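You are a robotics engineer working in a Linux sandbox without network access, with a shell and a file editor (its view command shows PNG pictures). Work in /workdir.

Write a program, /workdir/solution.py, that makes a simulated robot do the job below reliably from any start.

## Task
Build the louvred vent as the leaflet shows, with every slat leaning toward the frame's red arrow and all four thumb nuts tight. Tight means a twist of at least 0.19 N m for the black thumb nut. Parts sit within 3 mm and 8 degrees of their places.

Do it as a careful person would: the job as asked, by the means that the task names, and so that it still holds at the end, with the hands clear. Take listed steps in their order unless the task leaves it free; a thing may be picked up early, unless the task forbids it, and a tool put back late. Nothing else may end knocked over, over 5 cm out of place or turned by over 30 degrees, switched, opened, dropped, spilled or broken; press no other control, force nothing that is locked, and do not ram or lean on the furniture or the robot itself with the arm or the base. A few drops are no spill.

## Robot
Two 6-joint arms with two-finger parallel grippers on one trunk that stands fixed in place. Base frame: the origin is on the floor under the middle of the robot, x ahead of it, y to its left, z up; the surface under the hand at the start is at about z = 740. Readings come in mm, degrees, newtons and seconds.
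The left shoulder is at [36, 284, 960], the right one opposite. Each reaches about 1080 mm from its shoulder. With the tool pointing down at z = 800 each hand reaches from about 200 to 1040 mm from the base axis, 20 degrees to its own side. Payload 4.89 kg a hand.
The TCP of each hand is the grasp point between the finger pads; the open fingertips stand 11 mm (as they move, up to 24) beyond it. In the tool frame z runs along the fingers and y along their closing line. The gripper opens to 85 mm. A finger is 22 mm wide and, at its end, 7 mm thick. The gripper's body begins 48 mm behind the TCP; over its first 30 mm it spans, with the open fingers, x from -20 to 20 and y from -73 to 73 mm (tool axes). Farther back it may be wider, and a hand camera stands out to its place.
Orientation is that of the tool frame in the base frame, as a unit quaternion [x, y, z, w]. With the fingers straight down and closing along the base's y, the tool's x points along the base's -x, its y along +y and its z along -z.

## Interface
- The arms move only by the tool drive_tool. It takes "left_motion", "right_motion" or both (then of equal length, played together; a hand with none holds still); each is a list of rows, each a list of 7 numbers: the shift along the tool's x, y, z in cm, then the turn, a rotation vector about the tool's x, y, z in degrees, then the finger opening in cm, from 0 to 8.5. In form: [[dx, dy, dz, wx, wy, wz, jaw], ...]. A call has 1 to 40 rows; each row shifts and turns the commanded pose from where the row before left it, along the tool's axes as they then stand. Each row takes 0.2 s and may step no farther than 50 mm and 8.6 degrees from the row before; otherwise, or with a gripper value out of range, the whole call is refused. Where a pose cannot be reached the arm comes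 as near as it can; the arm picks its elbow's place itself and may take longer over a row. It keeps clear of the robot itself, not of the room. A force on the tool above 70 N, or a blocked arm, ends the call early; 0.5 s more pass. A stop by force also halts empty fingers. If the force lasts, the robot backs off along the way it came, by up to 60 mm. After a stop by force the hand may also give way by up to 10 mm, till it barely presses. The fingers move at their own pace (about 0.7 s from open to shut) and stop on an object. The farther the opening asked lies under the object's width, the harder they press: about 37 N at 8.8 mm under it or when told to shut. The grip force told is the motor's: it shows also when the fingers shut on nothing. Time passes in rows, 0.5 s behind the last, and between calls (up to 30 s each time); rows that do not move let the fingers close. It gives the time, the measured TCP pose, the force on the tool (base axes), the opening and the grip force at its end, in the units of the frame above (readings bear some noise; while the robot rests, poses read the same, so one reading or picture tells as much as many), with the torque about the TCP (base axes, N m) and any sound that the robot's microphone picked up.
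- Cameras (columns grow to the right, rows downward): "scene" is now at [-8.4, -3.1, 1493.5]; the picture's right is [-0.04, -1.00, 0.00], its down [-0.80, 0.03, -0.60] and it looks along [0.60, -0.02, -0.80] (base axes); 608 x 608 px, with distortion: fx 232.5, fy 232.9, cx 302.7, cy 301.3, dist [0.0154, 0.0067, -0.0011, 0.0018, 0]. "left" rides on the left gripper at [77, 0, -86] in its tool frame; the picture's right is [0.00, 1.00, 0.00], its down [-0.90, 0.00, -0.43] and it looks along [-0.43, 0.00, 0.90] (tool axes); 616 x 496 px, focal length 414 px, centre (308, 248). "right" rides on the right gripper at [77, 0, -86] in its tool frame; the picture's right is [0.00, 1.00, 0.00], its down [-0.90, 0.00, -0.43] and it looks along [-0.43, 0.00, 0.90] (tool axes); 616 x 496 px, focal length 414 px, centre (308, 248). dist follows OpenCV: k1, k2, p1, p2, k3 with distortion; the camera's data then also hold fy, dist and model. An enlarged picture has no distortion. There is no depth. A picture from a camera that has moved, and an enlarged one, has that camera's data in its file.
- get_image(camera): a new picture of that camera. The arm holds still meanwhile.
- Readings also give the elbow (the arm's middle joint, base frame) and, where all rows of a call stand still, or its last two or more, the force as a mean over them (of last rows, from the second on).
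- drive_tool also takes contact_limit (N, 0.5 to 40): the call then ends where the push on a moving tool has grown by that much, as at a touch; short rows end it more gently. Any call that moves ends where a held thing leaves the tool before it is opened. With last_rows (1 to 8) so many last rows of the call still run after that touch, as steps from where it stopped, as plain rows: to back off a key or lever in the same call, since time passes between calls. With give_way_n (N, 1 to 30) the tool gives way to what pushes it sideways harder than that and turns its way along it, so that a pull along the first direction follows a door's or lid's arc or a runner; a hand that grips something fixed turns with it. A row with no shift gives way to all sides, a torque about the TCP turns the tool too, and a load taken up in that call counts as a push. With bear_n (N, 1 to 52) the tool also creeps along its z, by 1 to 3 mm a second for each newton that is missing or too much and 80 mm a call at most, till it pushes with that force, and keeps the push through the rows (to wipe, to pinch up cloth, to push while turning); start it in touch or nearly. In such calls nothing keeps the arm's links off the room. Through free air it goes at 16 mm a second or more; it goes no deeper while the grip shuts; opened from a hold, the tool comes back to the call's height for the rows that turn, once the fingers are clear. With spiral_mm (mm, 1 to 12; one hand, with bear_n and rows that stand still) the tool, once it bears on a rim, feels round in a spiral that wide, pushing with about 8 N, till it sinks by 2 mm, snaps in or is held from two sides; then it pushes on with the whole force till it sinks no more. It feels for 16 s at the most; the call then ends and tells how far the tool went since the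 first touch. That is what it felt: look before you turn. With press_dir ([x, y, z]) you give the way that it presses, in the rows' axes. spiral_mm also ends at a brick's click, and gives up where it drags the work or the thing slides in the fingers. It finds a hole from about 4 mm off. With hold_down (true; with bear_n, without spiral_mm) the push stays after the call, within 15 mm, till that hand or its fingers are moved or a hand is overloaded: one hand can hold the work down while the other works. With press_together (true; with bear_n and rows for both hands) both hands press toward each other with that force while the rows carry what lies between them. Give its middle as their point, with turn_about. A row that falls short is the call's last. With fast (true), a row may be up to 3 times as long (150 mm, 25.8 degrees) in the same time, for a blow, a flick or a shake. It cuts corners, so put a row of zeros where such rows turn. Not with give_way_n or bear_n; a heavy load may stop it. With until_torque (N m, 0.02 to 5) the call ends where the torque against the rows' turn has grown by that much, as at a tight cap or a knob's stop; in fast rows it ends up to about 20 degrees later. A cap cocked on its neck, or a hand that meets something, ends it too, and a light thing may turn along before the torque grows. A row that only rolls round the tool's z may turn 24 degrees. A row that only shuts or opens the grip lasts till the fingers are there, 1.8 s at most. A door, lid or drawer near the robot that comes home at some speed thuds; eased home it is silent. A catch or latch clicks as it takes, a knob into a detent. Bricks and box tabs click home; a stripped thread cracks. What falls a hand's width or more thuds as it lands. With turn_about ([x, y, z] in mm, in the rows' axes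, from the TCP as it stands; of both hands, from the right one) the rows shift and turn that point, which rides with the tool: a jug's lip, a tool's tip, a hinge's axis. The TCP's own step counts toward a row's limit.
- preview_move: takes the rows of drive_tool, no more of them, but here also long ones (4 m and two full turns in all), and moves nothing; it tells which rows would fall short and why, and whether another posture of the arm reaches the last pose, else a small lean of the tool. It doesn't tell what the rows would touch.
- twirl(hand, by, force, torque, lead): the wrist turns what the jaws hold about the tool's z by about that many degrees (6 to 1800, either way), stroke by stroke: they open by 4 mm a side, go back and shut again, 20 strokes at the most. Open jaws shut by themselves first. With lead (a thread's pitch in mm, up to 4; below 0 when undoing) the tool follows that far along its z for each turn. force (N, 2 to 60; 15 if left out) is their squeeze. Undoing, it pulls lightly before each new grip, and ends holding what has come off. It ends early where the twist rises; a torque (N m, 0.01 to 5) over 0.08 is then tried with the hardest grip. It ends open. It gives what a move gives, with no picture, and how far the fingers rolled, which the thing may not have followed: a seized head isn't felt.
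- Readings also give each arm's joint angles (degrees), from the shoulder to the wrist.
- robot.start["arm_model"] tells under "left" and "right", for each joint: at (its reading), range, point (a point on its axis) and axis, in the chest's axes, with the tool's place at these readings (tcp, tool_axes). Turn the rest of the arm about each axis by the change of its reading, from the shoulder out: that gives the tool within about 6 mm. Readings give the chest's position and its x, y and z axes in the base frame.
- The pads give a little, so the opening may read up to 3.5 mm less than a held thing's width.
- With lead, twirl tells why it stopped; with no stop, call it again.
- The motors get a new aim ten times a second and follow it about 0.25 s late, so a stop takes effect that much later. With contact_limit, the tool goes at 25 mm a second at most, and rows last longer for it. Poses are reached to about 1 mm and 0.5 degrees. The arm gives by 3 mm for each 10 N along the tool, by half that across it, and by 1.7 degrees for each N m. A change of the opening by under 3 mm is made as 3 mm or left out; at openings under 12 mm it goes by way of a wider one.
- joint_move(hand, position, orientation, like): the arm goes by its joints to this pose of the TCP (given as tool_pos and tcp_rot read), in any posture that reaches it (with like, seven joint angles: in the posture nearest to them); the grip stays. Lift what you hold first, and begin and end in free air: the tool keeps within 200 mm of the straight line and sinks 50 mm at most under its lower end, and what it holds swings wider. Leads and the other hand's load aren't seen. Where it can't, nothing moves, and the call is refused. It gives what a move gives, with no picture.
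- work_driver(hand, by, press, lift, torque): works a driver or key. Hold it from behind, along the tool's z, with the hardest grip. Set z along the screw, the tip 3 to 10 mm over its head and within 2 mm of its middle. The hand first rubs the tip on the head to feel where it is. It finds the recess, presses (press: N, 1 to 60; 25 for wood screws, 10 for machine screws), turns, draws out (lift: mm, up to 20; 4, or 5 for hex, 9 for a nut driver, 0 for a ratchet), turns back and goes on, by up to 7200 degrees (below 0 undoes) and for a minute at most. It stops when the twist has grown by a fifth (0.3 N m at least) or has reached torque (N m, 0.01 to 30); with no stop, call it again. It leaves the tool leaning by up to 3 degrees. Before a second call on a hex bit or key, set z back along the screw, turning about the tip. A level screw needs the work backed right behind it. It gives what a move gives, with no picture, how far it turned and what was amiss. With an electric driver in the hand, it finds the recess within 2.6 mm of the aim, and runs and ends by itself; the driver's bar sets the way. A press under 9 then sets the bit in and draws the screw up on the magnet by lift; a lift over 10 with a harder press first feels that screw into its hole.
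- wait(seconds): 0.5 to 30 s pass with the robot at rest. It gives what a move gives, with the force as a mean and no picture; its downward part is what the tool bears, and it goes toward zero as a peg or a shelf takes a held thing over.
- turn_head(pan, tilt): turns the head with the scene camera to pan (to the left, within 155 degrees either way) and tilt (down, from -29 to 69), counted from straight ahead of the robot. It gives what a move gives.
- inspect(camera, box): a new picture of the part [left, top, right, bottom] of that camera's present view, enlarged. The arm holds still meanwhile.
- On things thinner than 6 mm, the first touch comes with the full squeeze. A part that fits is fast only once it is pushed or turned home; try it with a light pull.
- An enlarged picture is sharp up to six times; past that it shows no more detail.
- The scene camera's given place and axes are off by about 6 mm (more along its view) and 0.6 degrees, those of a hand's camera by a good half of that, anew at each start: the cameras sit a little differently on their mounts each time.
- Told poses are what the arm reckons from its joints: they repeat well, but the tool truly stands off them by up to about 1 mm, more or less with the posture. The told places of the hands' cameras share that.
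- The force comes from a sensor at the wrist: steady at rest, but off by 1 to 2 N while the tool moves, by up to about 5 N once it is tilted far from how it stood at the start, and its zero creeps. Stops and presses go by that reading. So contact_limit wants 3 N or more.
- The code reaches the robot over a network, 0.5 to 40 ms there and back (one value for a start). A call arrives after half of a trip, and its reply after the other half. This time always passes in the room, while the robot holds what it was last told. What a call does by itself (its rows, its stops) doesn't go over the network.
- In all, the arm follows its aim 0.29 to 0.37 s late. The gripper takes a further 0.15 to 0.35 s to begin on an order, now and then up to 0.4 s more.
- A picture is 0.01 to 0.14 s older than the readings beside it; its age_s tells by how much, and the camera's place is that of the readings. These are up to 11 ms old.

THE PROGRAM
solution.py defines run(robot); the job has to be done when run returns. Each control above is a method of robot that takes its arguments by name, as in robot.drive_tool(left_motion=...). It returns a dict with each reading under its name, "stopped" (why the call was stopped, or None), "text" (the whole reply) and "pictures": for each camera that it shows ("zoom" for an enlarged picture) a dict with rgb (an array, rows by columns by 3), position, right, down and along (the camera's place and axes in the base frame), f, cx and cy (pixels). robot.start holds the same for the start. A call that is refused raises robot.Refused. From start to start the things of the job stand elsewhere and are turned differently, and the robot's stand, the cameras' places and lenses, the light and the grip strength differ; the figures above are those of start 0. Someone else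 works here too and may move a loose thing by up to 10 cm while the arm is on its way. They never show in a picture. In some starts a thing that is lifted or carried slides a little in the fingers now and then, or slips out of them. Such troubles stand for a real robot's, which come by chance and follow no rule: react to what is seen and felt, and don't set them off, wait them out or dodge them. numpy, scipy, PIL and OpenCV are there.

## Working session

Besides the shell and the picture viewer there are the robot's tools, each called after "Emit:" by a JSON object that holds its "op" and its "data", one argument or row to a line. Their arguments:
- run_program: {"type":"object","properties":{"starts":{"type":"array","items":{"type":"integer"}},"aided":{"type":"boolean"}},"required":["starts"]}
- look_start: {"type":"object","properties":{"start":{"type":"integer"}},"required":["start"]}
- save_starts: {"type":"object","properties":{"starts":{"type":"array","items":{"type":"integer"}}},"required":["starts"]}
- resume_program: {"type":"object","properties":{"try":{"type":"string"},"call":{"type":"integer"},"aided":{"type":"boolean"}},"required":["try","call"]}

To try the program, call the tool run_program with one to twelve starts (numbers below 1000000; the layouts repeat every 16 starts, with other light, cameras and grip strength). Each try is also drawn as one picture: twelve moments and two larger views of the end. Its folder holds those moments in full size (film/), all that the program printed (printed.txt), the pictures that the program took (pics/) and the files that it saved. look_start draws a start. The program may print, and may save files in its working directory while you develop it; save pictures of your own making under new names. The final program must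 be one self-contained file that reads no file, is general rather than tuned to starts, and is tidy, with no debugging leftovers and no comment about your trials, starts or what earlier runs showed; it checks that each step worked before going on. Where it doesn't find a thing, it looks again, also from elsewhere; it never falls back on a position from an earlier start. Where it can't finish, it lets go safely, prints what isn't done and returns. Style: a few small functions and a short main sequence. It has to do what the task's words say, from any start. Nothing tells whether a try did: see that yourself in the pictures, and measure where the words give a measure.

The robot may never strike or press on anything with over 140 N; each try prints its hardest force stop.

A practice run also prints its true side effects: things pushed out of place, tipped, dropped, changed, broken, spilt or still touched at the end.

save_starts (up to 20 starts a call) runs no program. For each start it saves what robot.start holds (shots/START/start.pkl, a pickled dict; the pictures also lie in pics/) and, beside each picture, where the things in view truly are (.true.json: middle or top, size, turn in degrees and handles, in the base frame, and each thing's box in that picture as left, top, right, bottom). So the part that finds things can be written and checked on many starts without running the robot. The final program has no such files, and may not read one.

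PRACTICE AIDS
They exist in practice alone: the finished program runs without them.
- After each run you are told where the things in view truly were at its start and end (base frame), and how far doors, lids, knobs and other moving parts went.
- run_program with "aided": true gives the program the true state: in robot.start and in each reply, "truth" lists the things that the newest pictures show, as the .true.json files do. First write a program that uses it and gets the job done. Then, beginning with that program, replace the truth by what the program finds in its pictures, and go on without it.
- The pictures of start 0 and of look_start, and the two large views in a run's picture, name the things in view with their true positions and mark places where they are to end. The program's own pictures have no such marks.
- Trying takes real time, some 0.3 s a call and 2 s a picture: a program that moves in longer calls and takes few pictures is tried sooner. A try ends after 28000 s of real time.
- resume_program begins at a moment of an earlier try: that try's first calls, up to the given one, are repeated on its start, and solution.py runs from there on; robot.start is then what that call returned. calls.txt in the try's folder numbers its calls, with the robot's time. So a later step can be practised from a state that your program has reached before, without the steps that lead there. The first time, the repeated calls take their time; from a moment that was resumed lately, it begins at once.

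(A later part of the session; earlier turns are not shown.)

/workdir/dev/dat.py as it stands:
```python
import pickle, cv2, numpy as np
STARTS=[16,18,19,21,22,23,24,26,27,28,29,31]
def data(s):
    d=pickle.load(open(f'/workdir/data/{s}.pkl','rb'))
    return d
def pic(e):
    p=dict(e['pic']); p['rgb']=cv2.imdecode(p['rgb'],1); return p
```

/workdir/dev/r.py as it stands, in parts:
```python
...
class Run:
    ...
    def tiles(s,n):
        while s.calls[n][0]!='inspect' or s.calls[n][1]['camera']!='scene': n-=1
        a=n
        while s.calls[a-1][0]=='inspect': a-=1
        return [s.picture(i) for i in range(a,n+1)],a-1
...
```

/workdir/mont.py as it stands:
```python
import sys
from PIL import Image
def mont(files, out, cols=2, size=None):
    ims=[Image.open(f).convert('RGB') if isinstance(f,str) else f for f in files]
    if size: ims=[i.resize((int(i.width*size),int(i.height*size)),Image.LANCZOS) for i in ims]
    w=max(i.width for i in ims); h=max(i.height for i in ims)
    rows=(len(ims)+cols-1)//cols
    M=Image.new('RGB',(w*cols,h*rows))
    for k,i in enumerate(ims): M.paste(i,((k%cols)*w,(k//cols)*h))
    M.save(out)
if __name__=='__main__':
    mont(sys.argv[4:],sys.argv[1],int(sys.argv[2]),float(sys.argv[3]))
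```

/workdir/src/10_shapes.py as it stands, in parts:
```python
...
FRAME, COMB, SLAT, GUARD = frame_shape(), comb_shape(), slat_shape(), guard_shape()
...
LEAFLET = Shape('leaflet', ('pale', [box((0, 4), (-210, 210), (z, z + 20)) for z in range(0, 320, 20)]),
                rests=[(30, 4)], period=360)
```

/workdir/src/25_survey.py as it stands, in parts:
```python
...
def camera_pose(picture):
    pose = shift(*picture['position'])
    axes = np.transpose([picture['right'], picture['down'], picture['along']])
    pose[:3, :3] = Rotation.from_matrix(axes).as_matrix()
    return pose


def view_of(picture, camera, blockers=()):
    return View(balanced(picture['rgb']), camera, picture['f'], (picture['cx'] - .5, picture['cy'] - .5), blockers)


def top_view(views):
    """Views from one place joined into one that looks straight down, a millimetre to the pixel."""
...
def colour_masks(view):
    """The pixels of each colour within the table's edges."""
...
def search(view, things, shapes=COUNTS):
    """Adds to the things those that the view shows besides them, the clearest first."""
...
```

```bash
cd /workdir && cat src/60_skills.py; cat build.sh; cat dev/x2.py dev/hooks.py
```

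```text
# ---------------------------------------------------------------- handling

def reach_down(arm, tool, jaw):
    """Brings the fingers round what they are to grip, feeling for anything in their way."""
    near = tool @ shift(z=-22)
    arm.grip(jaw)
    if not arm.move(near, step=5, contact_limit=8):
        arm.settle(near)
        arm.move(arm.pose @ shift(z=(inv(arm.pose) @ tool)[2, 3]), step=2.5, contact_limit=6)
    log('at grip', (inv(tool) @ arm.pose)[:3, 3], arm.force)  # dev
    if norm((tool - arm.pose)[:3, 3]) > 4:
        arm.move(tool @ shift(z=-75), step=10)
        raise Setback('the fingers met something on their way down')


def last_look(bench, arm, part, views):
    """Checks from just above a part that it still lies there."""
    views, others = [*views, arm.view()], bench.besides(part)
    pose = fit(views, *part, (2, 2, 3, 2, 5 if part.shape is SLAT else 2, 2), others)[0]
    pose, match = fit(views[-1:], part.shape, pose, (.5, .5, .05, .05, .05, .2), others, reaches=(3, 2))
    log('last look', Thing(part.shape, pose), match)  # dev
    show('last', views[-1], [(part.shape, pose)])  # dev
    if match < .42:
        bench.missed.append(part)
        raise Setback(f'the {part.shape.name} is not where it was')
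    part.pose = pose


def pick(bench, arm, part, grip, views):
    arm.jaw = max(50, grip.jaw)
    bench.tried.append(grip.tool)
    travel(bench, arm, grip.tool @ shift(z=-75))
    last_look(bench, arm, part, views)
    grip = min(grips(part), default=grip, key=lambda other: apart(other.tool, grip.tool)
               + norm(other.hold[:3, 2] - grip.hold[:3, 2]) + abs(other.jaw - grip.jaw))
    reach_down(arm, grip.tool, grip.jaw)
    if grip.by_ear:
        arm.grip(0, rows=10, bear_n=3, press_dir=arm.downward)
        arm.hold = inv(arm.pose) @ part.pose
    else:
        arm.hold = shift(*(inv(arm.pose) @ grip.tool)[:3, 3] * (1, 0, 1)) @ grip.hold
        arm.grip(0)
    log('gripped', arm.width, arm.force)  # dev
    if not max(1, grip.width - 4) < arm.width < (14 if grip.by_ear else grip.width + 3):
        let_go(arm)
        raise Setback(f'the fingers have no hold of the {part.shape.name}')
    arm.load = part
    if arm.move(shift(z=14) @ arm.pose, step=3, contact_limit=15):
        bench.missed.append(part)
        let_go(arm)
        raise Setback(f'what was taken for a {part.shape.name} does not lift')
    if grip.by_ear and arm.width < 6:                           # the slat has stood up
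        arm.hold = grip.hold
    log('lifted', arm.width, arm.force, arm.torque)  # dev


def check_hold(arm):
    """Measures whether the part has slid or swung in the fingers; gives the picture."""
    part, view, fits = arm.load, arm.view(), []
    tool = view.blockers[0][1]
    pivot = tool @ shift(z=finger_tip(arm.width) - 6)
    for drop, swing, across in *product((0, 4, -4), (0, -6, 6), [0]), (4, 6, 1), (4, -6, 1):
        start = pivot @ shift(z=drop) @ turn(y=swing) @ inv(pivot) @ tool @ arm.hold
        spread = .15 + 4 * across, .5, .03 + abs(drop), 1, .03 + abs(swing), .5
        pose, match = fit([view], part.shape, start, spread, pivot=pivot, reaches=(16, 8, 4, 2, 2))
        fits.append((match - .02 * bool(drop) - .05 * bool(swing) - .03 * across, pose))
    log('hold', offset(pivot, tool @ arm.hold, best(fits)), '%.2f' % fits[0][0], max(fits, key=first)[0], true_offset(pivot, part.shape, best(fits)))  # dev
    show('hold', view, [(part.shape, best(fits))])  # dev
    if max(map(first, fits)) < .3:
        raise Setback(f'the {part.shape.name} sits awry in the fingers')
    part.pose = best(fits)
    arm.hold = inv(tool) @ part.pose
    return view


def line_up(bench, arm, seat, height):
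    """Brings the held part over its seat, checking on both the part and the frame from there."""
    for _ in range(4):
        view = check_hold(arm)
        if arm.load.shape is not GUARD:
            check_frame(bench, [view])
        goal = shift(z=height) @ bench.frame.pose @ seat @ inv(arm.hold)
        if norm((goal - arm.pose)[:2, 3]) < 4:
            return
        arm.move(goal)


def lower(arm, start, end, press):
    """Lowers a held part from a pose, slowest at first and near the end height; tells whether something bears it."""
    stop = arm.move(start, step=4, contact_limit=6)
    if not stop:
        arm.settle(start)
    for height, step in (start[2, 3] - 10, 1.2), (end + 5, 4), (end - 8, 1):
        if not stop and height < arm.pose[2, 3] - 2:
            stop = arm.move(shift(z=height - arm.pose[2, 3]) @ arm.pose, step=step, contact_limit=3.5 + step / 2)
    if stop:
        arm.grip(0, rows=5, bear_n=press, press_dir=arm.downward)
    log('lowered, short by', arm.pose[2, 3] - end, arm.force, arm.torque)  # dev
    return bool(stop)


def insert(bench, arm, seat):
    """Puts the held part onto its studs or into its slots."""
    shape, use = arm.load.shape, HANDLING[arm.load.shape]
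    travel(bench, arm, shift(z=use.entry + 22) @ bench.frame.pose @ seat @ inv(arm.hold))
    for nudge in (0, 0), (0, 0), (1.5, 0), (-1.5, 0), (0, 1.5), (0, -1.5):
        line_up(bench, arm, seat, use.entry + 22)
        over, place = arm.pose, bench.frame.pose @ shift(*nudge) @ seat
        end = tool_for(shape, place, arm.hold)[2, 3]
        lower(arm, shift(z=use.entry + 5) @ place @ inv(arm.hold), end, use.press)
        if 8 < arm.pose[2, 3] - end < use.entry - 5:            # on its stud, but caught on the stud's shoulder
            arm.grip(0, rows=5, bear_n=use.press, spiral_mm=1.5, press_dir=arm.downward)
            log('spiral', arm.pose[2, 3] - end, arm.force)  # dev
        short = arm.pose[2, 3] - end
        if short < -7:
            raise Setback(f'nothing bears the {shape.name} at its place')
        if short < min(8, use.entry - 2):
            return
        arm.move(shift(z=over[2, 3] - arm.pose[2, 3]) @ arm.pose, step=5)
    raise Setback(f'the {shape.name} does not go in')


def let_go(arm, play=10):
    arm.grip(float(np.clip(arm.width + play, 12, 85)))
    arm.load = None
    arm.move(arm.pose @ shift(z=-30), step=8)


def sits_well(bench, views, part, seat):
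    place = bench.frame.pose @ seat
    spread = (2, 2, 3, 3, 5, 2) if part.shape is SLAT else (1, 1, 3, .5, .5, .5)
    part.pose, match = fit(views, part.shape, place, spread, bench.besides(part))
    error = inv(place) @ part.pose
    log('seat', error[:3, 3], turn_of(error), match, Thing(*part))  # dev
    return match > .4 and norm(error[:3, 3] * (1, 1, .6)) < 2.5 and norm(turn_of(error)) < 6.5


def check_seat(bench, arm, part, seat):
    """Counts a part as built in only if it shows in its place."""
    part.pose, part.seat = bench.frame.pose @ seat, seat
    views = close_views(bench, arm, part)
    check_frame(bench, views)
    show('seat', views, [part, bench.frame])  # dev
    if not sits_well(bench, views, part, seat):
        part.seat = None
        raise Setback(f'the {part.shape.name} does not sit in its place')


def fell_into_place(bench, views, part):
    """Counts a loose part as built in if it already sits in a seat that is due."""
    due = [seat for shape, seat in empty_seats(bench) if shape is part.shape]
    for seat in due[:1] if part.shape is SLAT else due:
        for like in likenesses(part.shape, seat):
            if apart(bench.frame.pose @ like, part.pose) < 10 and sits_well(bench, views, part, like):
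                part.seat = like
                return True
    return False


def review(bench):
    """Checks that all parts built in so far are still in their places."""
    arm = bench.nearer_arm(bench.frame.pose[:3, 3])
    views = close_views(bench, arm, bench.frame, turn_of(bench.frame.pose)[2] + 90)
    check_frame(bench, views)
    show('review', views, bench.built(*COUNTS))  # dev
    for part in bench.built(SLAT, SLEEVE):
        if not sits_well(bench, views, part, part.seat):
            check_seat(bench, arm, part, part.seat)


def set_down(bench, arm):
    """Puts the held part on the bare table: so that it is easy to take again or, failing that, as it is held."""
    part, shape = arm.load, arm.load.shape
    for attitudes in None, [DOWN @ arm.hold]:
        goal = best_goal(arm, shape, arm.hold, free_spots(bench, shape, attitudes), bench.obstacles())[1]
        if goal is not None:
            break
    else:
        raise Setback(f'there is no room to set the {shape.name} down')
    tool = tool_for(shape, goal, arm.hold)
    log('set down', Thing(shape, goal), tool[:3, 2])  # dev
    travel(bench, arm, shift(z=40) @ tool)
    lower(arm, shift(z=15) @ tool, tool[2, 3], 2)
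    arm.move(shift(z=1 + 6 * abs(tool[2, 1])) @ arm.pose, step=3)       # room for the lower finger to open
    let_go(arm, 18 if shape is SLAT else 10)
    part.pose, part.inspected = goal, False


def release_here(bench, arm):
    """Lowers the held part onto whatever is under it."""
    if lower(arm, arm.pose, arm.pose[2, 3] + TABLE - lowest(arm, arm.pose), 2):
        let_go(arm)


def choose(bench, shape, goals):
    """The loose part to take next, the arm to look at it with and the yaw to look from.

    One that lies on the frame comes first, since it is in the way.
    """
    parts = [part for part in bench.loose(shape) if (shape.period or part.inspected)
             and (abs(inv(bench.frame.pose) @ part.pose)[:2, 3] < (150, 110)).all()] or bench.loose(shape)
    if way := plan(bench, parts, goals, bench.arms):
        part, arm, grip = way
        return part, arm, lean_and_yaw(grip.tool)[1] - 80 * np.sign(arm.posture(grip.tool)[1])
    part = min(parts, key=lambda part: part.inspected)
    return part, bench.nearer_arm(part.pose[:3, 3]), None


def build_in(bench, shape, seat):
    """Takes a loose part to its seat or, if no hand can, to a better spot on the table."""
    if not bench.loose(shape):
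        scan(bench, shape)
    seats = [(0, pose) for pose in likenesses(shape, bench.frame.pose @ seat)]
    goals = seats + free_spots(bench, shape)
    part, arm, yaw = choose(bench, shape, goals)
    views = inspect_part(bench, arm, part, yaw)
    if fell_into_place(bench, views, part):
        return
    if not (way := plan(bench, [part], goals, sorted(bench.arms, key=lambda other: other is not arm))):
        raise Setback(f'no hand can get at a {shape.name}')
    _, arm, grip = way
    pick(bench, arm, part, grip, views)
    if (goal := best_goal(arm, shape, arm.hold, seats, bench.obstacles())[1]) is None or arm.width > HANDLING[shape].width + 3:
        set_down(bench, arm)
        raise Setback(f'a {shape.name} had to be set down on its way')
    seat = inv(bench.frame.pose) @ goal
    insert(bench, arm, seat)
    let_go(arm, HANDLING[shape].play)
    check_seat(bench, arm, part, seat)


def upright_grip(bench, shape, pose, ignored):
    """The arm and the tool pose to take hold of a part from straight above, or None."""
    points, use = bench.obstacles(ignored), HANDLING[shape]
    tools = [pinch(apply(like, use.point), level(like)[:3, 0], use.width, use.depth) for like in likenesses(shape, pose)]
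    cost, way = min([(trouble(arm, tool, use.width + 11, points) + norm((tool - arm.pose)[:3, 3]) / 300
                      + abs(arm.posture(tool)[1]) / 200, (arm, tool)) for arm, tool in product(bench.arms, tools)],
                    key=first)
    return way if cost < np.inf else None


def draw_nearer(bench, nut):
    """Slides the vent by the guard's handle, no farther than it takes to bring a nut within reach."""
    guard, points = bench.built(GUARD)[0], bench.obstacles(bench.frame, *bench.built(*COUNTS))
    way = upright_grip(bench, *guard, guard)
    for length, heading in product(range(10, 150, 5), np.radians([180, 160, 200, 140, 220])):
        enough, pull = (shift(far * np.cos(heading), far * np.sin(heading)) for far in (length - 7, length))
        room = gap([TRAY], apply(inv(pull @ bench.frame.pose), points))
        if way and room > 4 and upright_grip(bench, NUT, enough @ nut.pose, nut):
            arm, tool = way
            log('pull', pull[:2, 3], room)  # dev
            travel(bench, arm, shift(z=60) @ tool)
            reach_down(arm, tool, 32)
            arm.grip(0)
            start = arm.pose
            arm.move(pull @ start, step=2, contact_limit=25)
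            log('pulled', arm.force, arm.torque)  # dev
            bench.move_frame(shift(*(arm.pose - start)[:2, 3]) @ bench.frame.pose)
            let_go(arm)
            check_frame(bench, close_views(bench, arm, guard))
            return
    raise Setback('a nut is out of reach and the vent cannot be drawn nearer')


def resists(arm, twist):
    """Turns the nut between the fingers on; tells whether it took the twist almost without turning."""
    reply = arm.read(arm.robot.twirl(hand=arm.side, by=1800, force=15, torque=twist, lead=1))
    log('twirl', arm.pose[:3, 3], reply['fingers rolled'], reply['stopped'], arm.width)  # dev
    return 'rose to the torque' in (reply['stopped'] or '') and reply['fingers rolled'] < 15


def tighten(bench, nut):
    """Runs a nut down its stud till the wrist feels the full twist."""
    if not upright_grip(bench, *nut, nut):
        draw_nearer(bench, nut)
    if not (way := upright_grip(bench, *nut, nut)):
        raise Setback('a nut is out of reach')
    arm, tool = way
    views = close_views(bench, arm, nut, lean_and_yaw(tool)[1])
    pose, match = fit(views, *nut, (3, 3, 3, .05, .05, .05), bench.besides(nut), reaches=(12, 6, 3, 2))
    log('nut', Thing(NUT, pose), match)  # dev
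    if match < .35:
        nut.seat = None
        raise Setback('a nut is not where it was')
    tool = shift(*(pose - nut.pose)[:2, 3]) @ tool
    arm.jaw = 50
    travel(bench, arm, shift(z=40) @ tool)
    reach_down(arm, tool, 36)
    tight = any(resists(arm, twist) for twist in [TWIST] * 5 + [.8 * TWIST] * 2)
    let_go(arm, 4)
    check_seat(bench, arm, nut, shift(*nut.seat[:2, 3], 60))
    if not tight:
        raise Setback('a nut does not get tight')
    nut.tight = True


# ---------------------------------------------------------------- the job

TWIST = .3
STEPS = ([(COMB, shift(0, 58 * side, 12) @ turn(z=90)) for side in SIDES]
         + [(SLAT, shift(x + 6.15, 0, 28)) for x in SLOTS]
         + [(SLEEVE, shift(x, y, 27)) for x, y in STUDS]
         + [(GUARD, shift(z=50) @ turn(z=90))]
         + [(NUT, shift(x, y, 66)) for x, y in STUDS])


def empty_seats(bench):
    return [(shape, seat) for shape, seat in STEPS
            if not any(norm((part.seat - seat)[:2, 3]) < 5 for part in bench.built(shape))]


def recover(bench):
    """Empties the hands and finds out anew where everything is."""
    for arm in bench.arms:
        if part := arm.lost:
            spot, arm.lost = (arm.pose @ arm.hold)[:2, 3], None
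            bench.things.remove(part)
            let_go(arm)
            look_for(bench, part.shape, [spot])
    if bench.scene_error is None:
        prepare(bench)
    survey(bench)
    for arm in bench.arms:
        if arm.load:
            set_down(bench, arm)
            survey(bench)


def build(bench):
    recover(bench)
    while empty_seats(bench):
        shape, seat = empty_seats(bench)[0]
        log('=====', shape.name, seat[:3, 3])  # dev
        if shape in (SLEEVE, GUARD) and not bench.built(shape):
            review(bench)
        if shape in (SLAT, SLEEVE, NUT) and not bench.built(shape):
            survey(bench)
        build_in(bench, shape, seat)
    for nut in bench.built(NUT):
        if not nut.tight:
            tighten(bench, nut)


def undone(bench):
    return ([f'{shape.name} to put in place' for shape, _ in empty_seats(bench)]
            + ['nut to tighten'] * (COUNTS[NUT] - sum(nut.tight for nut in bench.built(NUT))))


def leave(bench):
    """Puts down whatever the hands still hold and takes them clear of the work."""
    for arm in bench.arms:
        for action in set_down, release_here, park:
            if arm.load or action is park:
                with suppress(Setback, bench.robot.Refused):
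                    action(bench, arm)


def run(robot):
    bench, stalls = Bench(robot), []
    while undone(bench) and stalls.count(len(undone(bench))) < 8:
        try:
            build(bench)
        except (Setback, robot.Refused) as setback:
            print('Looking again:', setback)
            stalls.append(len(undone(bench)))
    leave(bench)
    for what, count in Counter(undone(bench)).items():
        print(f'Not done: {count} x {what}.')
    if not undone(bench):
        print('The vent is built and its nuts are tight.')
#!/bin/bash
# ./build.sh dev [extra.py]  |  ./build.sh final
cd /workdir
if [ "$1" = final ]; then cat src/*.py | grep -v '# dev$' > solution.py
else cat src/*.py $2 dev/hooks.py > solution.py; fi
python -c "import solution" && wc -l solution.py


# ---- dev: forced drops on the way. 200s: some of all parts; 300s: combs only; 400s: slats only; 500s: sleeves, guard, nuts
import os, re
START = int((re.findall(r'start(\d+)', os.getcwd()) or [0])[-1])
ODDS = {2: {COMB: .3, SLAT: .2, SLEEVE: .3, GUARD: .3, NUT: .3}, 3: {COMB: 1}, 4: {SLAT: .8}, 5: {SLEEVE: .6, GUARD: 1, NUT: .6}}.get(START // 100, {})
if START // 100 == 3: del STEPS[2:]
if START // 100 == 4: del STEPS[10:]
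_rng = np.random.default_rng(START + 1000); _dropped = []; _due = []
_pick = pick
def pick(bench, arm, part, grip, views):
    _pick(bench, arm, part, grip, views)
    step = len(empty_seats(bench)); _due.clear()
    if _dropped.count(step) < (3 if START // 100 == 3 else 1):
        _dropped.append(step)
        if _rng.random() < ODDS.get(part.shape, 0): _due.append(part)
_drive = Arm.drive
def _drive2(arm, steps, **limits):
    if arm.load in _due and len(steps) > 7 and not limits:
        _due.clear(); row = int(len(steps) * _rng.uniform(.45, 1.05))
        _drive(arm, steps[:row])
        log('FORCED DROP', arm.load.shape.name, row, len(steps), (inv(DEV['bench'].frame.pose) @ arm.pose @ arm.hold)[:3, 3])
        arm.grip(float(arm.width + 14)); arm.grip(0)
        return 'forced drop'
    return _drive(arm, steps, **limits)
Arm.drive = _drive2
if ODDS:
    tighten = lambda bench, nut: setattr(nut, 'tight', True)
    undone = lambda bench: [shape.name for shape, _ in empty_seats(bench)]


# ---------------------------------------------------------------- dev hooks
import os, pickle, time, traceback
np.set_printoptions(precision=2, suppress=True, linewidth=200)
DEV = dict(n=0, t=0, truth=[], pics=0, calls=[], dir='.', quiet=False, states={}, bench=None)
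def _truth_pose(t):
    n = t['name'].split()[-1]
    P = shift(*t['centre']) @ turn(z=t['yaw']) @ turn(y=t['tilt'])
    if n in ('frame', 'guard'): P[2, 3] = t['foot_top_z'][0]
    return P @ turn(z=90) if n in ('comb', 'guard') else P
def _fmt(a):
    if isinstance(a, Thing):
        P = a.pose; r = inv(level(P)) @ P
        s = '%s %s yaw %.1f tilt %.1f pitch %.1f' % (a.shape.name, P[:3, 3].round(1), turn_of(level(P))[2], np.degrees(np.arctan2(r[0, 2], r[2, 2])), np.degrees(np.arcsin(np.clip(r[2, 1], -1, 1))))
        if hasattr(a, 'match'): s += ' m%.2f' % a.match
        c = [(norm(_truth_pose(t)[:3, 3] - P[:3, 3]), i) for i, t in enumerate(DEV['truth']) if t['name'].endswith(a.shape.name)]
        if c and min(c)[0] < 30:
            t = DEV['truth'][min(c)[1]]; s += ' (true %s y%d t%d)' % ((_truth_pose(t) - P)[:3, 3].round(1), t['yaw'], t['tilt'])
        return s
    if isinstance(a, str): return a.split('hand): ')[-1]
    if isinstance(a, (float, np.floating)): return '%.2f' % a
    if isinstance(a, (list, tuple)): return '[' + ' '.join(map(_fmt, a)) + ']'
    return str(a)
def offset(pivot, a, b):
    d = inv(pivot) @ b @ inv(a) @ pivot
    return ' '.join('%.1f' % x for x in [*d[:3, 3], *turn_of(d)])
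def true_offset(pivot, shape, pose):
    c = [t for t in DEV['truth'] if t['name'].endswith(shape.name) and norm(t['centre'] - pose[:3, 3]) < 30]
    if not c: return ''
    t = min(c, key=lambda t: norm(t['centre'] - pose[:3, 3])); centre = apply(pose, (0, 0, 11 * (shape is GUARD)))
    return 'TRUE %s tilt %d height %d' % (((t['centre'] - centre) @ pivot[:3, :3]).round(1), t['tilt'], t['foot_top_z'][1] - t['foot_top_z'][0])
def log(*a):
    line = '#%d %ds c%d ' % (DEV['n'], DEV['t'], time.process_time()) + ' '.join(map(_fmt, a))
    if DEV['dir'] == '.':
        with open('log.txt', 'a') as f: f.write(line + '\n')
    elif not DEV['quiet']: _print(line)
_print = print
def print(*a):
    log('PRINT', *a)
    if DEV['dir'] == '.': _print('#%d' % DEV['n'], *a)
def show(tag, views, items):
    if DEV['quiet']: return
    ims = []
    for view in views if isinstance(views, list) else [views]:
        im = view.rgb.clip(0, 255).astype('u1')
        for shape, pose in items:
            for tint, pts, out in outline(view, shape, pose):
                px = view.pixels(apply(inv(view.camera) @ pose, pts)).round().astype(int); im[px[:, 1], px[:, 0]] = 255, 0, 255
        ims.append(im)
    cv2.imwrite('%s/v%04d_%s.jpg' % (DEV['dir'], DEV['n'], tag), np.hstack(ims)[..., ::-1], [cv2.IMWRITE_JPEG_QUALITY, 92, cv2.IMWRITE_JPEG_SAMPLING_FACTOR, cv2.IMWRITE_JPEG_SAMPLING_FACTOR_444])
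def _strip(reply):
    reply = dict(reply)
    reply['pictures'] = {k: {a: b for a, b in p.items() if a != 'rgb'} for k, p in reply.get('pictures', {}).items()}
    return reply
_init = Bench.__init__
def _init2(self, robot):
    _init(self, robot); DEV['bench'] = self
Bench.__init__ = _init2
def _state():
    b = DEV['bench']
    if b is None: return None
    return dict(things=[(t.shape.name, {k: v for k, v in vars(t).items() if k != 'shape'}) for t in b.things], error=b.scene_error,
                arms=[dict(mount=a.mount, jaw=a.jaw, hold=a.hold, load=b.things.index(a.load) if a.load in b.things else None, pose=a.pose, width=a.width) for a in b.arms])
def _restore(b, st):
    kinds = {s.name: s for s in COUNTS}; b.things = []
    for name, d in st['things']:
        t = Thing(kinds[name], d['pose']); vars(t).update(d); b.things.append(t)
    b.scene_error = st['error']
    for a, d in zip(b.arms, st['arms']):
        a.mount, a.jaw, a.hold, a.load = d['mount'], d['jaw'], d['hold'], None if d['load'] is None else b.things[d['load']]
class Recorder:
    def __init__(s, robot):
        s.robot, s.start, s.Refused = robot, robot.start, robot.Refused
        DEV['calls'].append(('start', {}, _strip(robot.start))); DEV['truth'] = robot.start.get('truth', [])
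    def __getattr__(s, name):
        def call(**k):
            DEV['states'][DEV['n']] = _state()
            DEV['n'] += 1
            try: reply = getattr(s.robot, name)(**k)
            except s.Refused as e:
                DEV['calls'].append((name, k, str(e))); log('REFUSED', name, str(e)[:200]); raise
            DEV['calls'].append((name, k, _strip(reply))); DEV['t'] = reply.get('time_s', DEV['t'])
            if name == 'get_image': DEV['truth'] = reply.get('truth', [])
            return reply
        return call
_run = run
def run(robot):
    try: _run(Recorder(robot))
    except Exception: log(traceback.format_exc()); _print(traceback.format_exc())
    finally: log('end'); DEV['states'][DEV['n']] = _state(); pickle.dump(DEV['calls'], open('calls.pkl', 'wb')); pickle.dump(DEV['states'], open('states.pkl', 'wb'))
```

```bash
cd /workdir && cat dev/r.py dev/t25.py dev/t26.py dev/t28.py dev/t29.py dev/lg.sh dev/ed.py; ls runs | tail -40; nproc; df -h . | tail -1
```

```text
from v import *
import v as V, json
exec(compile(open('/workdir/dev/hooks.py').read(),'hooks','exec'),V.__dict__)
from v import *
from v import _restore,_fmt,_truth_pose,_print
print=_print
V.DEV['dir']='/workdir/tmp'
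class Run:
    def __init__(s,name):
        s.dir=glob.glob(f'/workdir/runs/{name}')[0]; s.calls=pickle.load(open(s.dir+'/calls.pkl','rb'))
        s.states=pickle.load(open(s.dir+'/states.pkl','rb')) if os.path.exists(s.dir+'/states.pkl') else {}
        files=sorted(glob.glob(s.dir+'/pics/*.png'),key=lambda f:int(os.path.basename(f).split('_')[0])); files=[f for f in files if not os.path.basename(f).startswith('000_')]
        idx=[i for i,c in enumerate(s.calls) if i and isinstance(c[2],dict) and c[2]['pictures']]
        s.files=dict(zip(idx,files[-len(idx):])) if len(idx)<=len(files) else dict(zip(idx,files))
        s.log=open(s.dir+'/log.txt').read().split('\n')
    def picture(s,n):
        p=dict(list(s.calls[n][2]['pictures'].values())[0]); p['rgb']=cv2.imread(s.files[n])[...,::-1].copy(); return p
    def reading(s,n):
        while not(isinstance(s.calls[n][2],dict) and 'left_tool_pos' in s.calls[n][2]): n-=1
        return s.calls[n][2]
    def truth(s,n): return s.calls[n][2].get('truth',[])
    def tiles(s,n):
        while s.calls[n][0]!='inspect' or s.calls[n][1]['camera']!='scene': n-=1
        a=n
        while s.calls[a-1][0]=='inspect': a-=1
        return [s.picture(i) for i in range(a,n+1)],a-1
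    def bench(s,n,after=False):
        """state just before call n's reply is used"""
        class R:
            start=s.reading(n)
            def get_image(_,camera): return dict(pictures={camera:s.picture(n)})
        b=Bench(R()); _restore(b,s.states[n if after else n-1]); V.DEV['truth']=s.truth(n); V.DEV['n']=n
        return b
    def view(s,n):
        b=s.bench(n); arm=b.arms[s.calls[n][1]['camera']=='right']; return b,arm,arm.view()
    def find(s,tag): return [int(l.split()[0][1:]) for l in s.log if l.startswith('#') and ' '.join(l.split()[3:]).startswith(tag)]
def matches(view,items,others,scale=2,reach=2):
    """overlay: green = on an edge, red = not"""
    im=cv2.resize(view.rgb.clip(0,255).astype('u1'),None,fx=scale,fy=scale,interpolation=cv2.INTER_CUBIC); stats=[]
    for shape,pose in items:
        for tint,pts,out in outline(view,shape,pose,[o for o in others if shape is items[0][0] or o[0] is not shape]):
            px=view.pixels(apply(inv(view.camera)@pose,pts)); off,sure=edges(view,tint,px,out,reach); m=sure*np.exp(-.5*off**2/1.2**2)
            stats.append('%s/%s %d %.2f'%(shape.name,tint,len(m),m.mean()))
            for (u,v),k in zip((px+.5)*scale-.5,m): cv2.circle(im,(int(round(u)),int(round(v))),1,(int(255*(1-k)),int(255*k),0),-1)
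    return Image.fromarray(im),stats
def overview(r,n,b):
    tiles,a=r.tiles(n); v=top_view([view_of(p,camera_pose(p)) for p in tiles]); v.camera=b.scene_error@v.camera; b.overview=v; return v
from r import *
V.show=lambda *a:None
for s in sys.argv[1:]:
    r=Run(s); print('==',s); lasts=r.find('last look')
    for n in r.find('inspect '):
        b,arm,v=r.view(n); overview(r,n,b); shape,seat=empty_seats(b)[0]
        part=min(b.loose(shape),key=lambda t:norm(v.pixels(apply(inv(v.camera),t.pose[:3,3]))-v.centre))
        views=[v]+[r.view(m)[2] for m in lasts if 0<m-n<4 and 0]
        V.close_views=lambda *a:views; t=time.process_time(); V.DEV['truth']=r.truth(n)
        try: inspect_part(b,arm,part,0)
        except Setback as e: print('SETBACK',e)
        if time.process_time()-t>1.5: print('      %.1fs'%(time.process_time()-t))
from r import *
for a in sys.argv[1:]:
    s,n=a.split(':'); n=int(n); r=Run(s); b=r.bench(n); tiles,_=r.tiles(n); V.DEV['truth']=r.truth(_)
    V.overlook=lambda b:top_view([view_of(p,camera_pose(p)) for p in tiles]); V.DEBUG=len(sys.argv)==2
    t=time.process_time(); survey(b); print('%.1fs'%(time.process_time()-t))
from r import *
T=pickle.load(open('/workdir/tmp/tops2.pkl','rb'))
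for s in sys.argv[1:] or list(T):
    rgb,cam,f,c,F,truth=T[s]; v=View(rgb,cam,f,c); things=[]; search(v,things,[LEAFLET]); things.append(Thing(FRAME,F)); things[-1].match=1
    t=time.time(); search(v,things); print(s,len(things),'%.0fs'%(time.time()-t),' '.join('%.2f'%(min([t.match for t in things if t.shape is k] or [0])) for k in COUNTS),end='')
    for k,P in map(tpose,truth):
        e=min([norm(P[:3,3]-th.pose[:3,3]) for th in things if th.shape is k] or [99])
        if e>5: print('  ',k.name,P[:3,3].astype(int),'%.0f'%e,end='')
    print()
# replay look_for
from r import *
V.DEV['quiet']=False
for a in sys.argv[1:]:
    s,*ns=a.split(':'); r=Run(s)
    L={int(l.split()[0][1:]):l for l in r.log if ' look for ' in l}
    for n in [int(n) for n in ns] or list(L):
        shape={k.name:k for k in COUNTS}[L[n].split()[5]]
        m=n-1
        while r.calls[m][0]!='get_image': m-=1
        v0=r.view(m)[2]; b,arm,v1=r.view(n)
        d=(v0.camera@turn(z=-90)@turn(y=4))[:3,2]; spot=v0.camera[:3,3]+290*d
        V.look_at=lambda *a,**k:[v0,v1]; t=time.process_time(); print(s[-3:],'was',L[n].split()[-1],end=' '); look_for(b,shape,[spot[:2]])
#!/bin/bash
# lg.sh run a b [regex-to-drop]
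awk -v a=$2 -v b=$3 '{n=substr($1,2)+0; if ($1 !~ /^#/ || (n>=a && n<=b)) print}' /workdir/runs/$1/log.txt | grep -Ev " (${4:-found}) " | cut -d' ' -f1,4- | cut -c1-${W:-170}
def sub(f,a,b):
    import glob
    f=glob.glob(f'/workdir/src/{f}*')[0] if not '/' in str(f) else f
    s=open(f).read(); assert s.count(a)==1,(f,a,s.count(a)); open(f,'w').write(s.replace(a,b))
def func(f,name,text):
    """replace a top-level function"""
    import glob,re
    f=glob.glob(f'/workdir/src/{f}*')[0]; s=open(f).read()
    m=re.search(r'^def '+name+r'\(.*?(?=\n\n\n|\n*\Z)',s,re.S|re.M); assert m,name
    open(f,'w').write(s[:m.start()]+text.strip('\n')+s[m.end():] if text.strip() else s[:m.start()-3]+s[m.end():])
016_start5
016_start7
016_start8
017_start11
017_start19
017_start5
018_start1
018_start4
019_start1
020_start1
021_start48
021_start50
021_start51
021_start54
021_start55
021_start56
021_start57
021_start58
021_start60
021_start61
021_start62
021_start63
022_start200
022_start201
022_start203
022_start205
022_start207
022_start209
022_start211
022_start212
023_start300
023_start301
023_start307
023_start400
023_start401
023_start404
023_start500
023_start501
023_start503
023_start505
2
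/dev/vda        252G  8.6G   73G  11% /
```

```bash
cd /workdir/dev && export OMP_NUM_THREADS=1 && cat v.py | head -30; ./lg.sh 023_start500 90 135; echo; ./lg.sh 023_start300 0 30; echo; ./lg.sh 023_start301 225 300
```

```text
import sys,glob,time,os
sys.path.insert(0,'/workdir'); sys.path.insert(0,'/workdir/dev')
for f in sorted(glob.glob('/workdir/src/*.py')): exec(compile(open(f).read(),f,'exec'))
from dat import *
from mont import mont
from PIL import Image
np.set_printoptions(precision=2, suppress=True, linewidth=170)
KIND={'frame':FRAME,'comb':COMB,'slat':SLAT,'guard':GUARD,'sleeve':SLEEVE,'nut':NUT}
def tpose(t):
    n=t['name'].split()[-1]
    P=shift(*t['centre'])@turn(z=t['yaw'])@turn(y=t['tilt'])
    if n in('frame','guard'): P[2,3]=t['foot_top_z'][0]
    if n in('comb','guard'): P=P@turn(z=90)
    return KIND[n],P
def campose(p):
    C=np.eye(4); C[:3,:3]=np.array([p['right'],p['down'],p['along']]).T; C[:3,3]=p['position']
    u,_,vt=np.linalg.svd(C[:3,:3]); C[:3,:3]=u@vt; return C
def hview(e,mount=MOUNT):
    p=pic(e); tool=campose(p)@inv(MOUNT); tool[:3,3]=e['pose'][:3,3]; w=e['width']
    v=View(p['rgb'],tool@mount,p['f'],(p['cx']-.5,p['cy']-.5),[(pads_shape(w),tool),(hand_shape(w),tool)]); v.tool=tool; v.width=w
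    return v
def draw(view,items,scale=2,crop=None,others=()):
    im=cv2.resize(view.rgb.clip(0,255).astype('u1'),None,fx=scale,fy=scale,interpolation=cv2.INTER_CUBIC); allp=[]
    for shape,pose in items:
        for tint,pts,out in outline(view,shape,pose,others):
            px=view.pixels(apply(inv(view.camera)@pose,pts)); allp.append(px)
            for u,v in (px+.5)*scale-.5: cv2.circle(im,(int(round(u)),int(round(v))),0 if scale<3 else 1,(255,0,255),-1)
    if crop is not None and allp:
        a=np.vstack(allp); c=(a.min(0)+a.max(0))/2*scale
        im=cv2.getRectSubPix(im,(crop,crop) if np.isscalar(crop) else crop,(int(c[0])+.5,int(c[1])+.5))
#98 overview frame 0.83
#98 survey leaflet:1 frame:1 guard:1 pin plate:1 rack:1 comb:0 slat:8 nut:4 sleeve:4
#98 plan 0.04 [slat [774.1 273.2 769.7] yaw -90.0 tilt 2.7 pitch -0.0 m0.72 (true [ 0.9 -0.2 -0.7] y-90 t3) left [ 0.01  6.15 33.11] [ 0.  0. -1.] [2 13 0.00 False]]
#102 inspect slat [775.1 259.4 765.1] yaw -89.9 tilt -107.4 pitch 0.0 (true [-0.1 13.6  3.9] y-90 t3) 0.30
#102 PRINT Looking again: the slat is not where it was
#111 overview frame 0.83
#111 survey leaflet:1 frame:1 guard:1 pin plate:1 rack:1 comb:0 slat:7 nut:4 sleeve:4
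#111 ===== slat [-67.35   0.    28.  ]
#119 overview frame 0.83
#119 survey leaflet:1 frame:1 guard:1 pin plate:1 rack:1 comb:0 slat:7 nut:4 sleeve:4
#119 plan 0.00 [slat [774.3 376.4 769.3] yaw 89.9 tilt 2.4 pitch 0.2 m0.81 (true [ 0.7  0.6 -0.3] y90 t3) left [ 0.04 -6.15 33.11] [-0. -0. -1.] [2 13 0.00 False]]
#123 inspect slat [775.9 379.5 771.5] yaw -90.0 tilt 15.8 pitch -0.1 (true [-0.9 -2.5 -2.5] y90 t3) 0.29
#123 PRINT Looking again: the slat is not where it was
#132 overview frame 0.83
#132 survey leaflet:1 frame:1 guard:1 pin plate:1 rack:1 comb:0 slat:6 nut:4 sleeve:4
#132 ===== slat [-67.35   0.    28.  ]

#11 PRINT Looking again: the frame is not in sight
#20 PRINT Looking again: the frame is not in sight
#29 PRINT Looking again: the frame is not in sight

#232 overview frame 0.42
#232 survey leaflet:1 frame:1 guard:1 pin plate:1 rack:1 comb:1 slat:8 nut:4 sleeve:4
#232 ===== comb [ 0. 58. 12.]
#232 plan 1.86 [comb [774.2   3.7 809.1] yaw 174.0 tilt -3.6 pitch 1.4 (true [-3.2 -0.7  3.9] y85 t0) right [-41.99   0.    21.07] [-0.06  0.01 -1.  ] [22 33 0.63 False]]
#236 inspect comb [770.9   3.4 812.3] yaw 175.4 tilt -2.0 pitch -0.1 (true [ 0.1 -0.4  0.7] y85 t0) 0.81
#236 plan 1.53 [comb [770.9   3.4 812.3] yaw 175.4 tilt -2.0 pitch -0.1 (true [ 0.1 -0.4  0.7] y85 t0) right [-42.    -0.    19.97] [-0.04  0.   -1.  ] [22 33 0.35 False]
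#238 last look comb [771.    3.5 812.4] yaw 175.4 tilt 0.9 pitch -0.2 (true [ 0.  -0.5  0.6] y85 t0) 0.89
#241 at grip [-0.47  0.03  0.31] [-0.4 -1.1  0.6]
#242 gripped 21.8 [-0.8 -1.   0.3]
#243 lifted 21.8 [-0.4 -0.4 -1.7] [-0.03 -0.05 -0.01]
#244 FORCED DROP comb 27 30 [  2.93  24.1  100.34]
#246 PRINT Looking again: the comb has slipped out
#252 look for comb [736.8  14.6 751.3] yaw 177.9 tilt 0.2 pitch -0.1 (true [-0.8  0.4  0.7] y-92 t0) 0.76
#261 overview frame 0.42
#261 survey leaflet:1 frame:1 guard:1 pin plate:1 rack:1 comb:1 slat:8 nut:4 sleeve:4
#261 ===== comb [ 0. 58. 12.]
#261 plan 1.35 [comb [736.3  14.8 751.3] yaw 178.0 tilt 0.2 pitch -0.1 (true [-0.3  0.2  0.7] y-92 t0) left [-42.    -0.    20.13] [ 0. -0. -1.] [22 33 0.04 False]]
#265 inspect comb [736.8  14.  750.8] yaw 178.0 tilt 0.4 pitch -0.1 (true [-0.8  1.   1.2] y-92 t0) 0.74
#265 plan 1.44 [comb [736.8  14.  750.8] yaw 178.0 tilt 0.4 pitch -0.1 (true [-0.8  1.   1.2] y-92 t0) left [-42.    -0.    20.16] [ 0.01 -0.   -1.  ] [22 33 0.08 False]]
#267 last look comb [736.6  14.  751. ] yaw 178.0 tilt 1.7 pitch -0.2 (true [-0.6  1.   1. ] y-92 t0) 0.80
#271 at grip [ 0.16  0.49 -0.41] [ 0.2 -0.1  0.3]
#272 gripped 21.8 [-0.5 -0.2  0.7]
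#273 lifted 21.8 [ 0.1 -0.1 -2.1] [0.11 0.01 0.01]
#275 hold -0.0 0.1 0.0 0.1 0.0 -0.1 0.81 0.81 TRUE [ 0.5 -0.4 -0.8] tilt 1 height 22
#275 frame -0.1 -0.4 0.0 -0.0 0.0 0.0 0.49 frame [712.1  15.7 740. ] yaw -94.6 tilt 0.0 pitch -0.0 (true [-0.1 -0.7 -0. ] y-95 t0)
#279 stopped [766.4 -30.9 771.9] [ 0.2  0.1 -1.8] 21.8 the force on the tool changed 
#280 lowered, short by -0.76 [-2.6  1.5  6.5] [ 0.04  0.16 -0.01]
#286 frame 0.2 0.0 -0.0 0.0 -0.0 0.1 0.58 frame [712.1  15.5 740. ] yaw -94.5 tilt 0.0 pitch -0.0 (true [-0.1 -0.5  0. ] y-94 t0)
#286 seat [-0.12  0.57 -0.86] [-0.   -0.19  0.11] 0.81 comb [769.9  11.5 751.1] yaw -4.4 tilt -0.2 pitch -0.0 (true [ 0.1 -0.5  0.9] y86 t0)
#287 PRINT The vent is built and its nuts are tight.
#287 end
```

```bash
cd /workdir/dev && export OMP_NUM_THREADS=1 && ./lg.sh 023_start301 0 226; ls ../runs/023_start301 | head -80; ls ../runs/023_start300
```

```text
#17 calibrated left [-0.79  0.3  -1.78  0.23  0.16  0.31 -0.86 -1.84 -0.01  0.    0.   -0.29] 0.90
#24 calibrated right [ 1.73 -0.35 -0.89 -0.05  0.08 -0.1  -0.29  0.09  0.01 -0.    0.   -0.  ] 0.92
#41 overview frame 0.87
#41 survey leaflet:1 frame:1 guard:1 pin plate:1 rack:1 comb:2 slat:8 nut:4 sleeve:4
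#41 ===== comb [  0. -58.  12.]
#41 plan 0.38 [comb [505.3 315.3 750. ] yaw 13.1 tilt -0.0 pitch -0.0 m0.89 (true [-0.3  0.7  0. ] y-77 t0) left [-42.    -0.    20.06] [ 0.  0. -1.] [22 33 0.00 False]]
#45 inspect comb [505.8 315.5 749.1] yaw 13.1 tilt -0.4 pitch -0.1 (true [-0.8  0.5  0.9] y-77 t0) 0.78
#45 plan 0.45 [comb [505.8 315.5 749.1] yaw 13.1 tilt -0.4 pitch -0.1 m0.89 (true [-0.8  0.5  0.9] y-77 t0) left [-42.     0.    20.13] [ 0.01  0.   -1.  ] [22 33 0.07 Fa
#47 last look comb [505.7 315.8 749.1] yaw 13.1 tilt -1.9 pitch -0.2 (true [-0.7  0.2  0.9] y-77 t0) 0.81
#50 at grip [-0.2  -0.3   0.24] [0.2 0.2 0.4]
#51 gripped 21.8 [0.2 0.5 1. ]
#52 lifted 21.8 [ 0.4  0.1 -1.6] [-0.11  0.04 -0.03]
#53 FORCED DROP comb 18 19 [  0.64 -57.9   99.49]
#55 PRINT Looking again: the comb has slipped out
#61 look for comb [654.4  20.3 751. ] yaw 175.2 tilt 0.1 pitch -0.0 (true [-0.4 -0.3  1. ] y-95 t0) 0.87
#70 overview frame 0.81
#70 survey leaflet:1 frame:1 guard:1 pin plate:1 rack:1 comb:2 slat:8 nut:4 sleeve:4
#70 ===== comb [  0. -58.  12.]
#70 plan 6.22 [comb [654.7  20.2 751. ] yaw 175.1 tilt 0.1 pitch -0.0 (true [-0.7 -0.2  1. ] y-95 t0) left [-42.     0.    20.07] [ 0. -0. -1.] [22 29 1.02 False]]
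#74 inspect comb [654.2  19.4 751.9] yaw 175.2 tilt 0.5 pitch -0.2 (true [-0.2  0.6  0.1] y-95 t0) 0.71
#74 seat [ 0.44  0.62 -0.15] [-0.12  0.11 -0.24] 0.71 comb [654.2  19.6 751.9] yaw 175.2 tilt 0.1 pitch -0.1 (true [-0.2  0.4  0.1] y-95 t0)
#74 ===== comb [ 0. 58. 12.]
#74 plan 1.26 [comb [574.7 304.8 750. ] yaw 1.3 tilt -0.0 pitch -0.0 m0.70 (true [0.3 0.2 0. ] y-89 t0) left [-56.     0.    20.06] [ 0.  0. -1.] [22 33 0.70 False]]
#78 inspect comb [574.9 305.1 749.4] yaw 1.3 tilt -0.5 pitch -0.1 (true [ 0.1 -0.1  0.6] y-89 t0) 0.64
#78 plan 1.39 [comb [574.9 305.1 749.4] yaw 1.3 tilt -0.5 pitch -0.1 m0.70 (true [ 0.1 -0.1  0.6] y-89 t0) left [-56.     0.    20.16] [ 0.01  0.   -1.  ] [22 33 0.78 Fal
#80 last look comb [575.  305.3 749.3] yaw 1.3 tilt -0.8 pitch -0.1 (true [-0.  -0.3  0.7] y-89 t0) 0.83
#83 at grip [ 0.14  0.64 -0.7 ] [0.4 0.4 0.5]
#84 gripped 21.8 [0.1 0.3 0.4]
#85 lifted 21.8 [ 0.5  0.4 -1.8] [-0.17  0.05 -0.02]
#86 FORCED DROP comb 9 20 [-184.84  -88.56   99.57]
#88 PRINT Looking again: the comb has slipped out
#94 look for comb [640.1 205.8 750.8] yaw 176.9 tilt 0.2 pitch 0.8 (true [-0.1  0.2  4.2] y-93 t3) 0.55
#103 overview frame 0.77
#103 survey leaflet:1 frame:1 guard:1 pin plate:1 rack:1 comb:1 slat:8 nut:4 sleeve:4
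#103 ===== comb [ 0. 58. 12.]
#103 plan 1.04 [comb [642.5 206.  750. ] yaw -0.7 tilt -0.0 pitch -0.0 m0.46 (true [-2.5  0.   5. ] y-93 t3) left [-42.    -0.    20.06] [ 0. -0. -1.] [22 33 0.00 False]]
#107 inspect comb [640.2 205.  751.4] yaw -2.9 tilt -0.0 pitch -1.9 (true [-0.2  1.   3.6] y-93 t3) 0.40
#107 PRINT Looking again: the comb is not where it was
#116 overview frame 0.78
#116 survey leaflet:1 frame:1 guard:1 pin plate:1 rack:1 comb:0 slat:8 nut:4 sleeve:4
#116 ===== comb [ 0. 58. 12.]
#120 look for comb [652.5 -10.9 751. ] yaw -4.9 tilt 90.6 pitch -0.0 0.56
#124 look for comb [796.9  -1.3 756.8] yaw 175.4 tilt -159.1 pitch 0.0 0.36
#129 look for comb [ 513.6 -295.6  754.2] yaw 179.7 tilt 89.9 pitch -0.1 0.23
#133 look for comb [ 582.7 -273.8  792. ] yaw -176.2 tilt 126.3 pitch -5.5 0.22
#137 look for comb [ 754.3 -250.3  773.6] yaw -3.0 tilt 51.3 pitch -2.4 0.26
#141 look for comb [ 765.1 -196.3  754.3] yaw -2.2 tilt 90.0 pitch -0.8 0.23
#146 look for comb [640.5 205.9 750.4] yaw 176.6 tilt 179.9 pitch 0.7 (true [-0.5  0.1  4.6] y-93 t3) 0.44
#150 look for comb [764.7 332.3 750.6] yaw -0.0 tilt -4.0 pitch 0.1 0.36
#155 look for comb [ 827.5 -588.9  751.1] yaw 90.0 tilt 92.4 pitch -0.1 0.58
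#159 look for comb [ 918.3 -302.4  794.1] yaw 113.5 tilt 92.8 pitch 1.9 0.03
#163 look for comb [ 903.7 -144.   754. ] yaw 7.6 tilt -180.0 pitch -0.0 0.40
#167 look for comb [956.9 -88.9 750. ] yaw 173.5 tilt 0.0 pitch 0.0 0.00
#171 look for comb [895.5 -29.4 755.6] yaw 5.0 tilt 91.2 pitch 2.9 0.07
#176 look for comb [762.6 299.9 770. ] yaw -0.1 tilt 74.3 pitch 0.0 0.30
#180 look for comb [761.7 316.2 769. ] yaw -0.1 tilt 164.1 pitch 0.2 0.35
#184 look for comb [904.1 653.5 749.1] yaw 0.0 tilt -0.0 pitch -0.1 0.12
#189 look for comb [ 789.9 -589.   750.9] yaw 90.0 tilt 92.2 pitch 0.1 0.60
#193 look for comb [ 619.4 -316.1  778.1] yaw 179.7 tilt 81.5 pitch -1.9 0.22
#197 look for comb [ 700.8 -209.9  753. ] yaw -0.7 tilt -180.0 pitch 0.1 0.17
#201 look for comb [653.5   9.1 752.6] yaw 175.2 tilt -179.7 pitch -0.0 (true [ 0.5 10.9 -0.6] y-95 t0) 0.79
#201 plan inf None
#205 inspect comb [653.7  11.2 752. ] yaw 175.2 tilt 0.0 pitch -0.2 (true [0.3 8.8 0. ] y-95 t0) 0.52
#205 plan 4.00 [comb [653.7  11.2 752. ] yaw 175.2 tilt 0.0 pitch -0.2 (true [0.3 8.8 0. ] y-95 t0) left [-42.     0.    20.17] [ 0. -0. -1.] [22 33 0.01 False]]
#208 last look comb [653.6  12.2 752.2] yaw 175.2 tilt -0.8 pitch 0.1 (true [ 0.4  7.8 -0.2] y-95 t0) 0.77
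#212 at grip [-0.61  0.7  -0.02] [ 0.1 -0.2  0.4]
#213 gripped 21.8 [-1.3 -0.2  0.6]
#214 lifted 21.8 [ 0.   0.  -2.1] [ 0.06 -0.01 -0.03]
#215 FORCED DROP comb 26 27 [  0.07  58.71 100.  ]
#217 PRINT Looking again: the comb has slipped out
#223 look for comb [770.    3.9 809.1] yaw 175.4 tilt -3.6 pitch 1.4 (true [ 1.  -0.9  3.9] y85 t0) 0.74
calls.pkl
calls.txt
film
film.png
log.txt
pics
printed.txt
solution.py
states.pkl
v0017_calibration.jpg
v0024_calibration.jpg
v0041_survey.jpg
v0045_inspect.jpg
v0047_last.jpg
v0061_lookfor.jpg
v0070_survey.jpg
v0074_inspect.jpg
v0078_inspect.jpg
v0080_last.jpg
v0094_lookfor.jpg
v0103_survey.jpg
v0107_inspect.jpg
v0116_survey.jpg
v0120_lookfor.jpg
v0124_lookfor.jpg
v0129_lookfor.jpg
v0133_lookfor.jpg
v0137_lookfor.jpg
v0141_lookfor.jpg
v0146_lookfor.jpg
v0150_lookfor.jpg
v0155_lookfor.jpg
v0159_lookfor.jpg
v0163_lookfor.jpg
v0167_lookfor.jpg
v0171_lookfor.jpg
v0176_lookfor.jpg
v0180_lookfor.jpg
v0184_lookfor.jpg
v0189_lookfor.jpg
v0193_lookfor.jpg
v0197_lookfor.jpg
v0201_lookfor.jpg
v0205_inspect.jpg
v0208_last.jpg
v0223_lookfor.jpg
v0232_survey.jpg
v0236_inspect.jpg
v0238_last.jpg
v0252_lookfor.jpg
v0261_survey.jpg
v0265_inspect.jpg
v0267_last.jpg
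v0275_hold.jpg
v0286_seat.jpg
calls.pkl
calls.txt
film
film.png
log.txt
pics
printed.txt
solution.py
states.pkl
```

```bash
cd /workdir/dev && export OMP_NUM_THREADS=1 && cat > t30.py <<'E'
from r import *
r=Run(sys.argv[1]); tiles,_=r.tiles(11); v=top_view([view_of(p,camera_pose(p)) for p in tiles]); V.DEBUG=True
th=[]; search(v,th,[LEAFLET,FRAME]); m=colour_masks(v)
im=v.rgb.clip(0,255).astype('u1'); im2=im.copy(); im2[m['brown']]=(0,200,0); im2[m['red']]=(255,0,255)
Image.fromarray(np.vstack([im,im2])).resize((1040,1200)).save('/workdir/tmp/a30.png')
E
python t30.py 023_start300; cd ..; python mont.py tmp/a31.png 1 1 runs/023_start301/v0094_lookfor.jpg runs/023_start301/v0107_inspect.jpg
```

```text
(no output)
```

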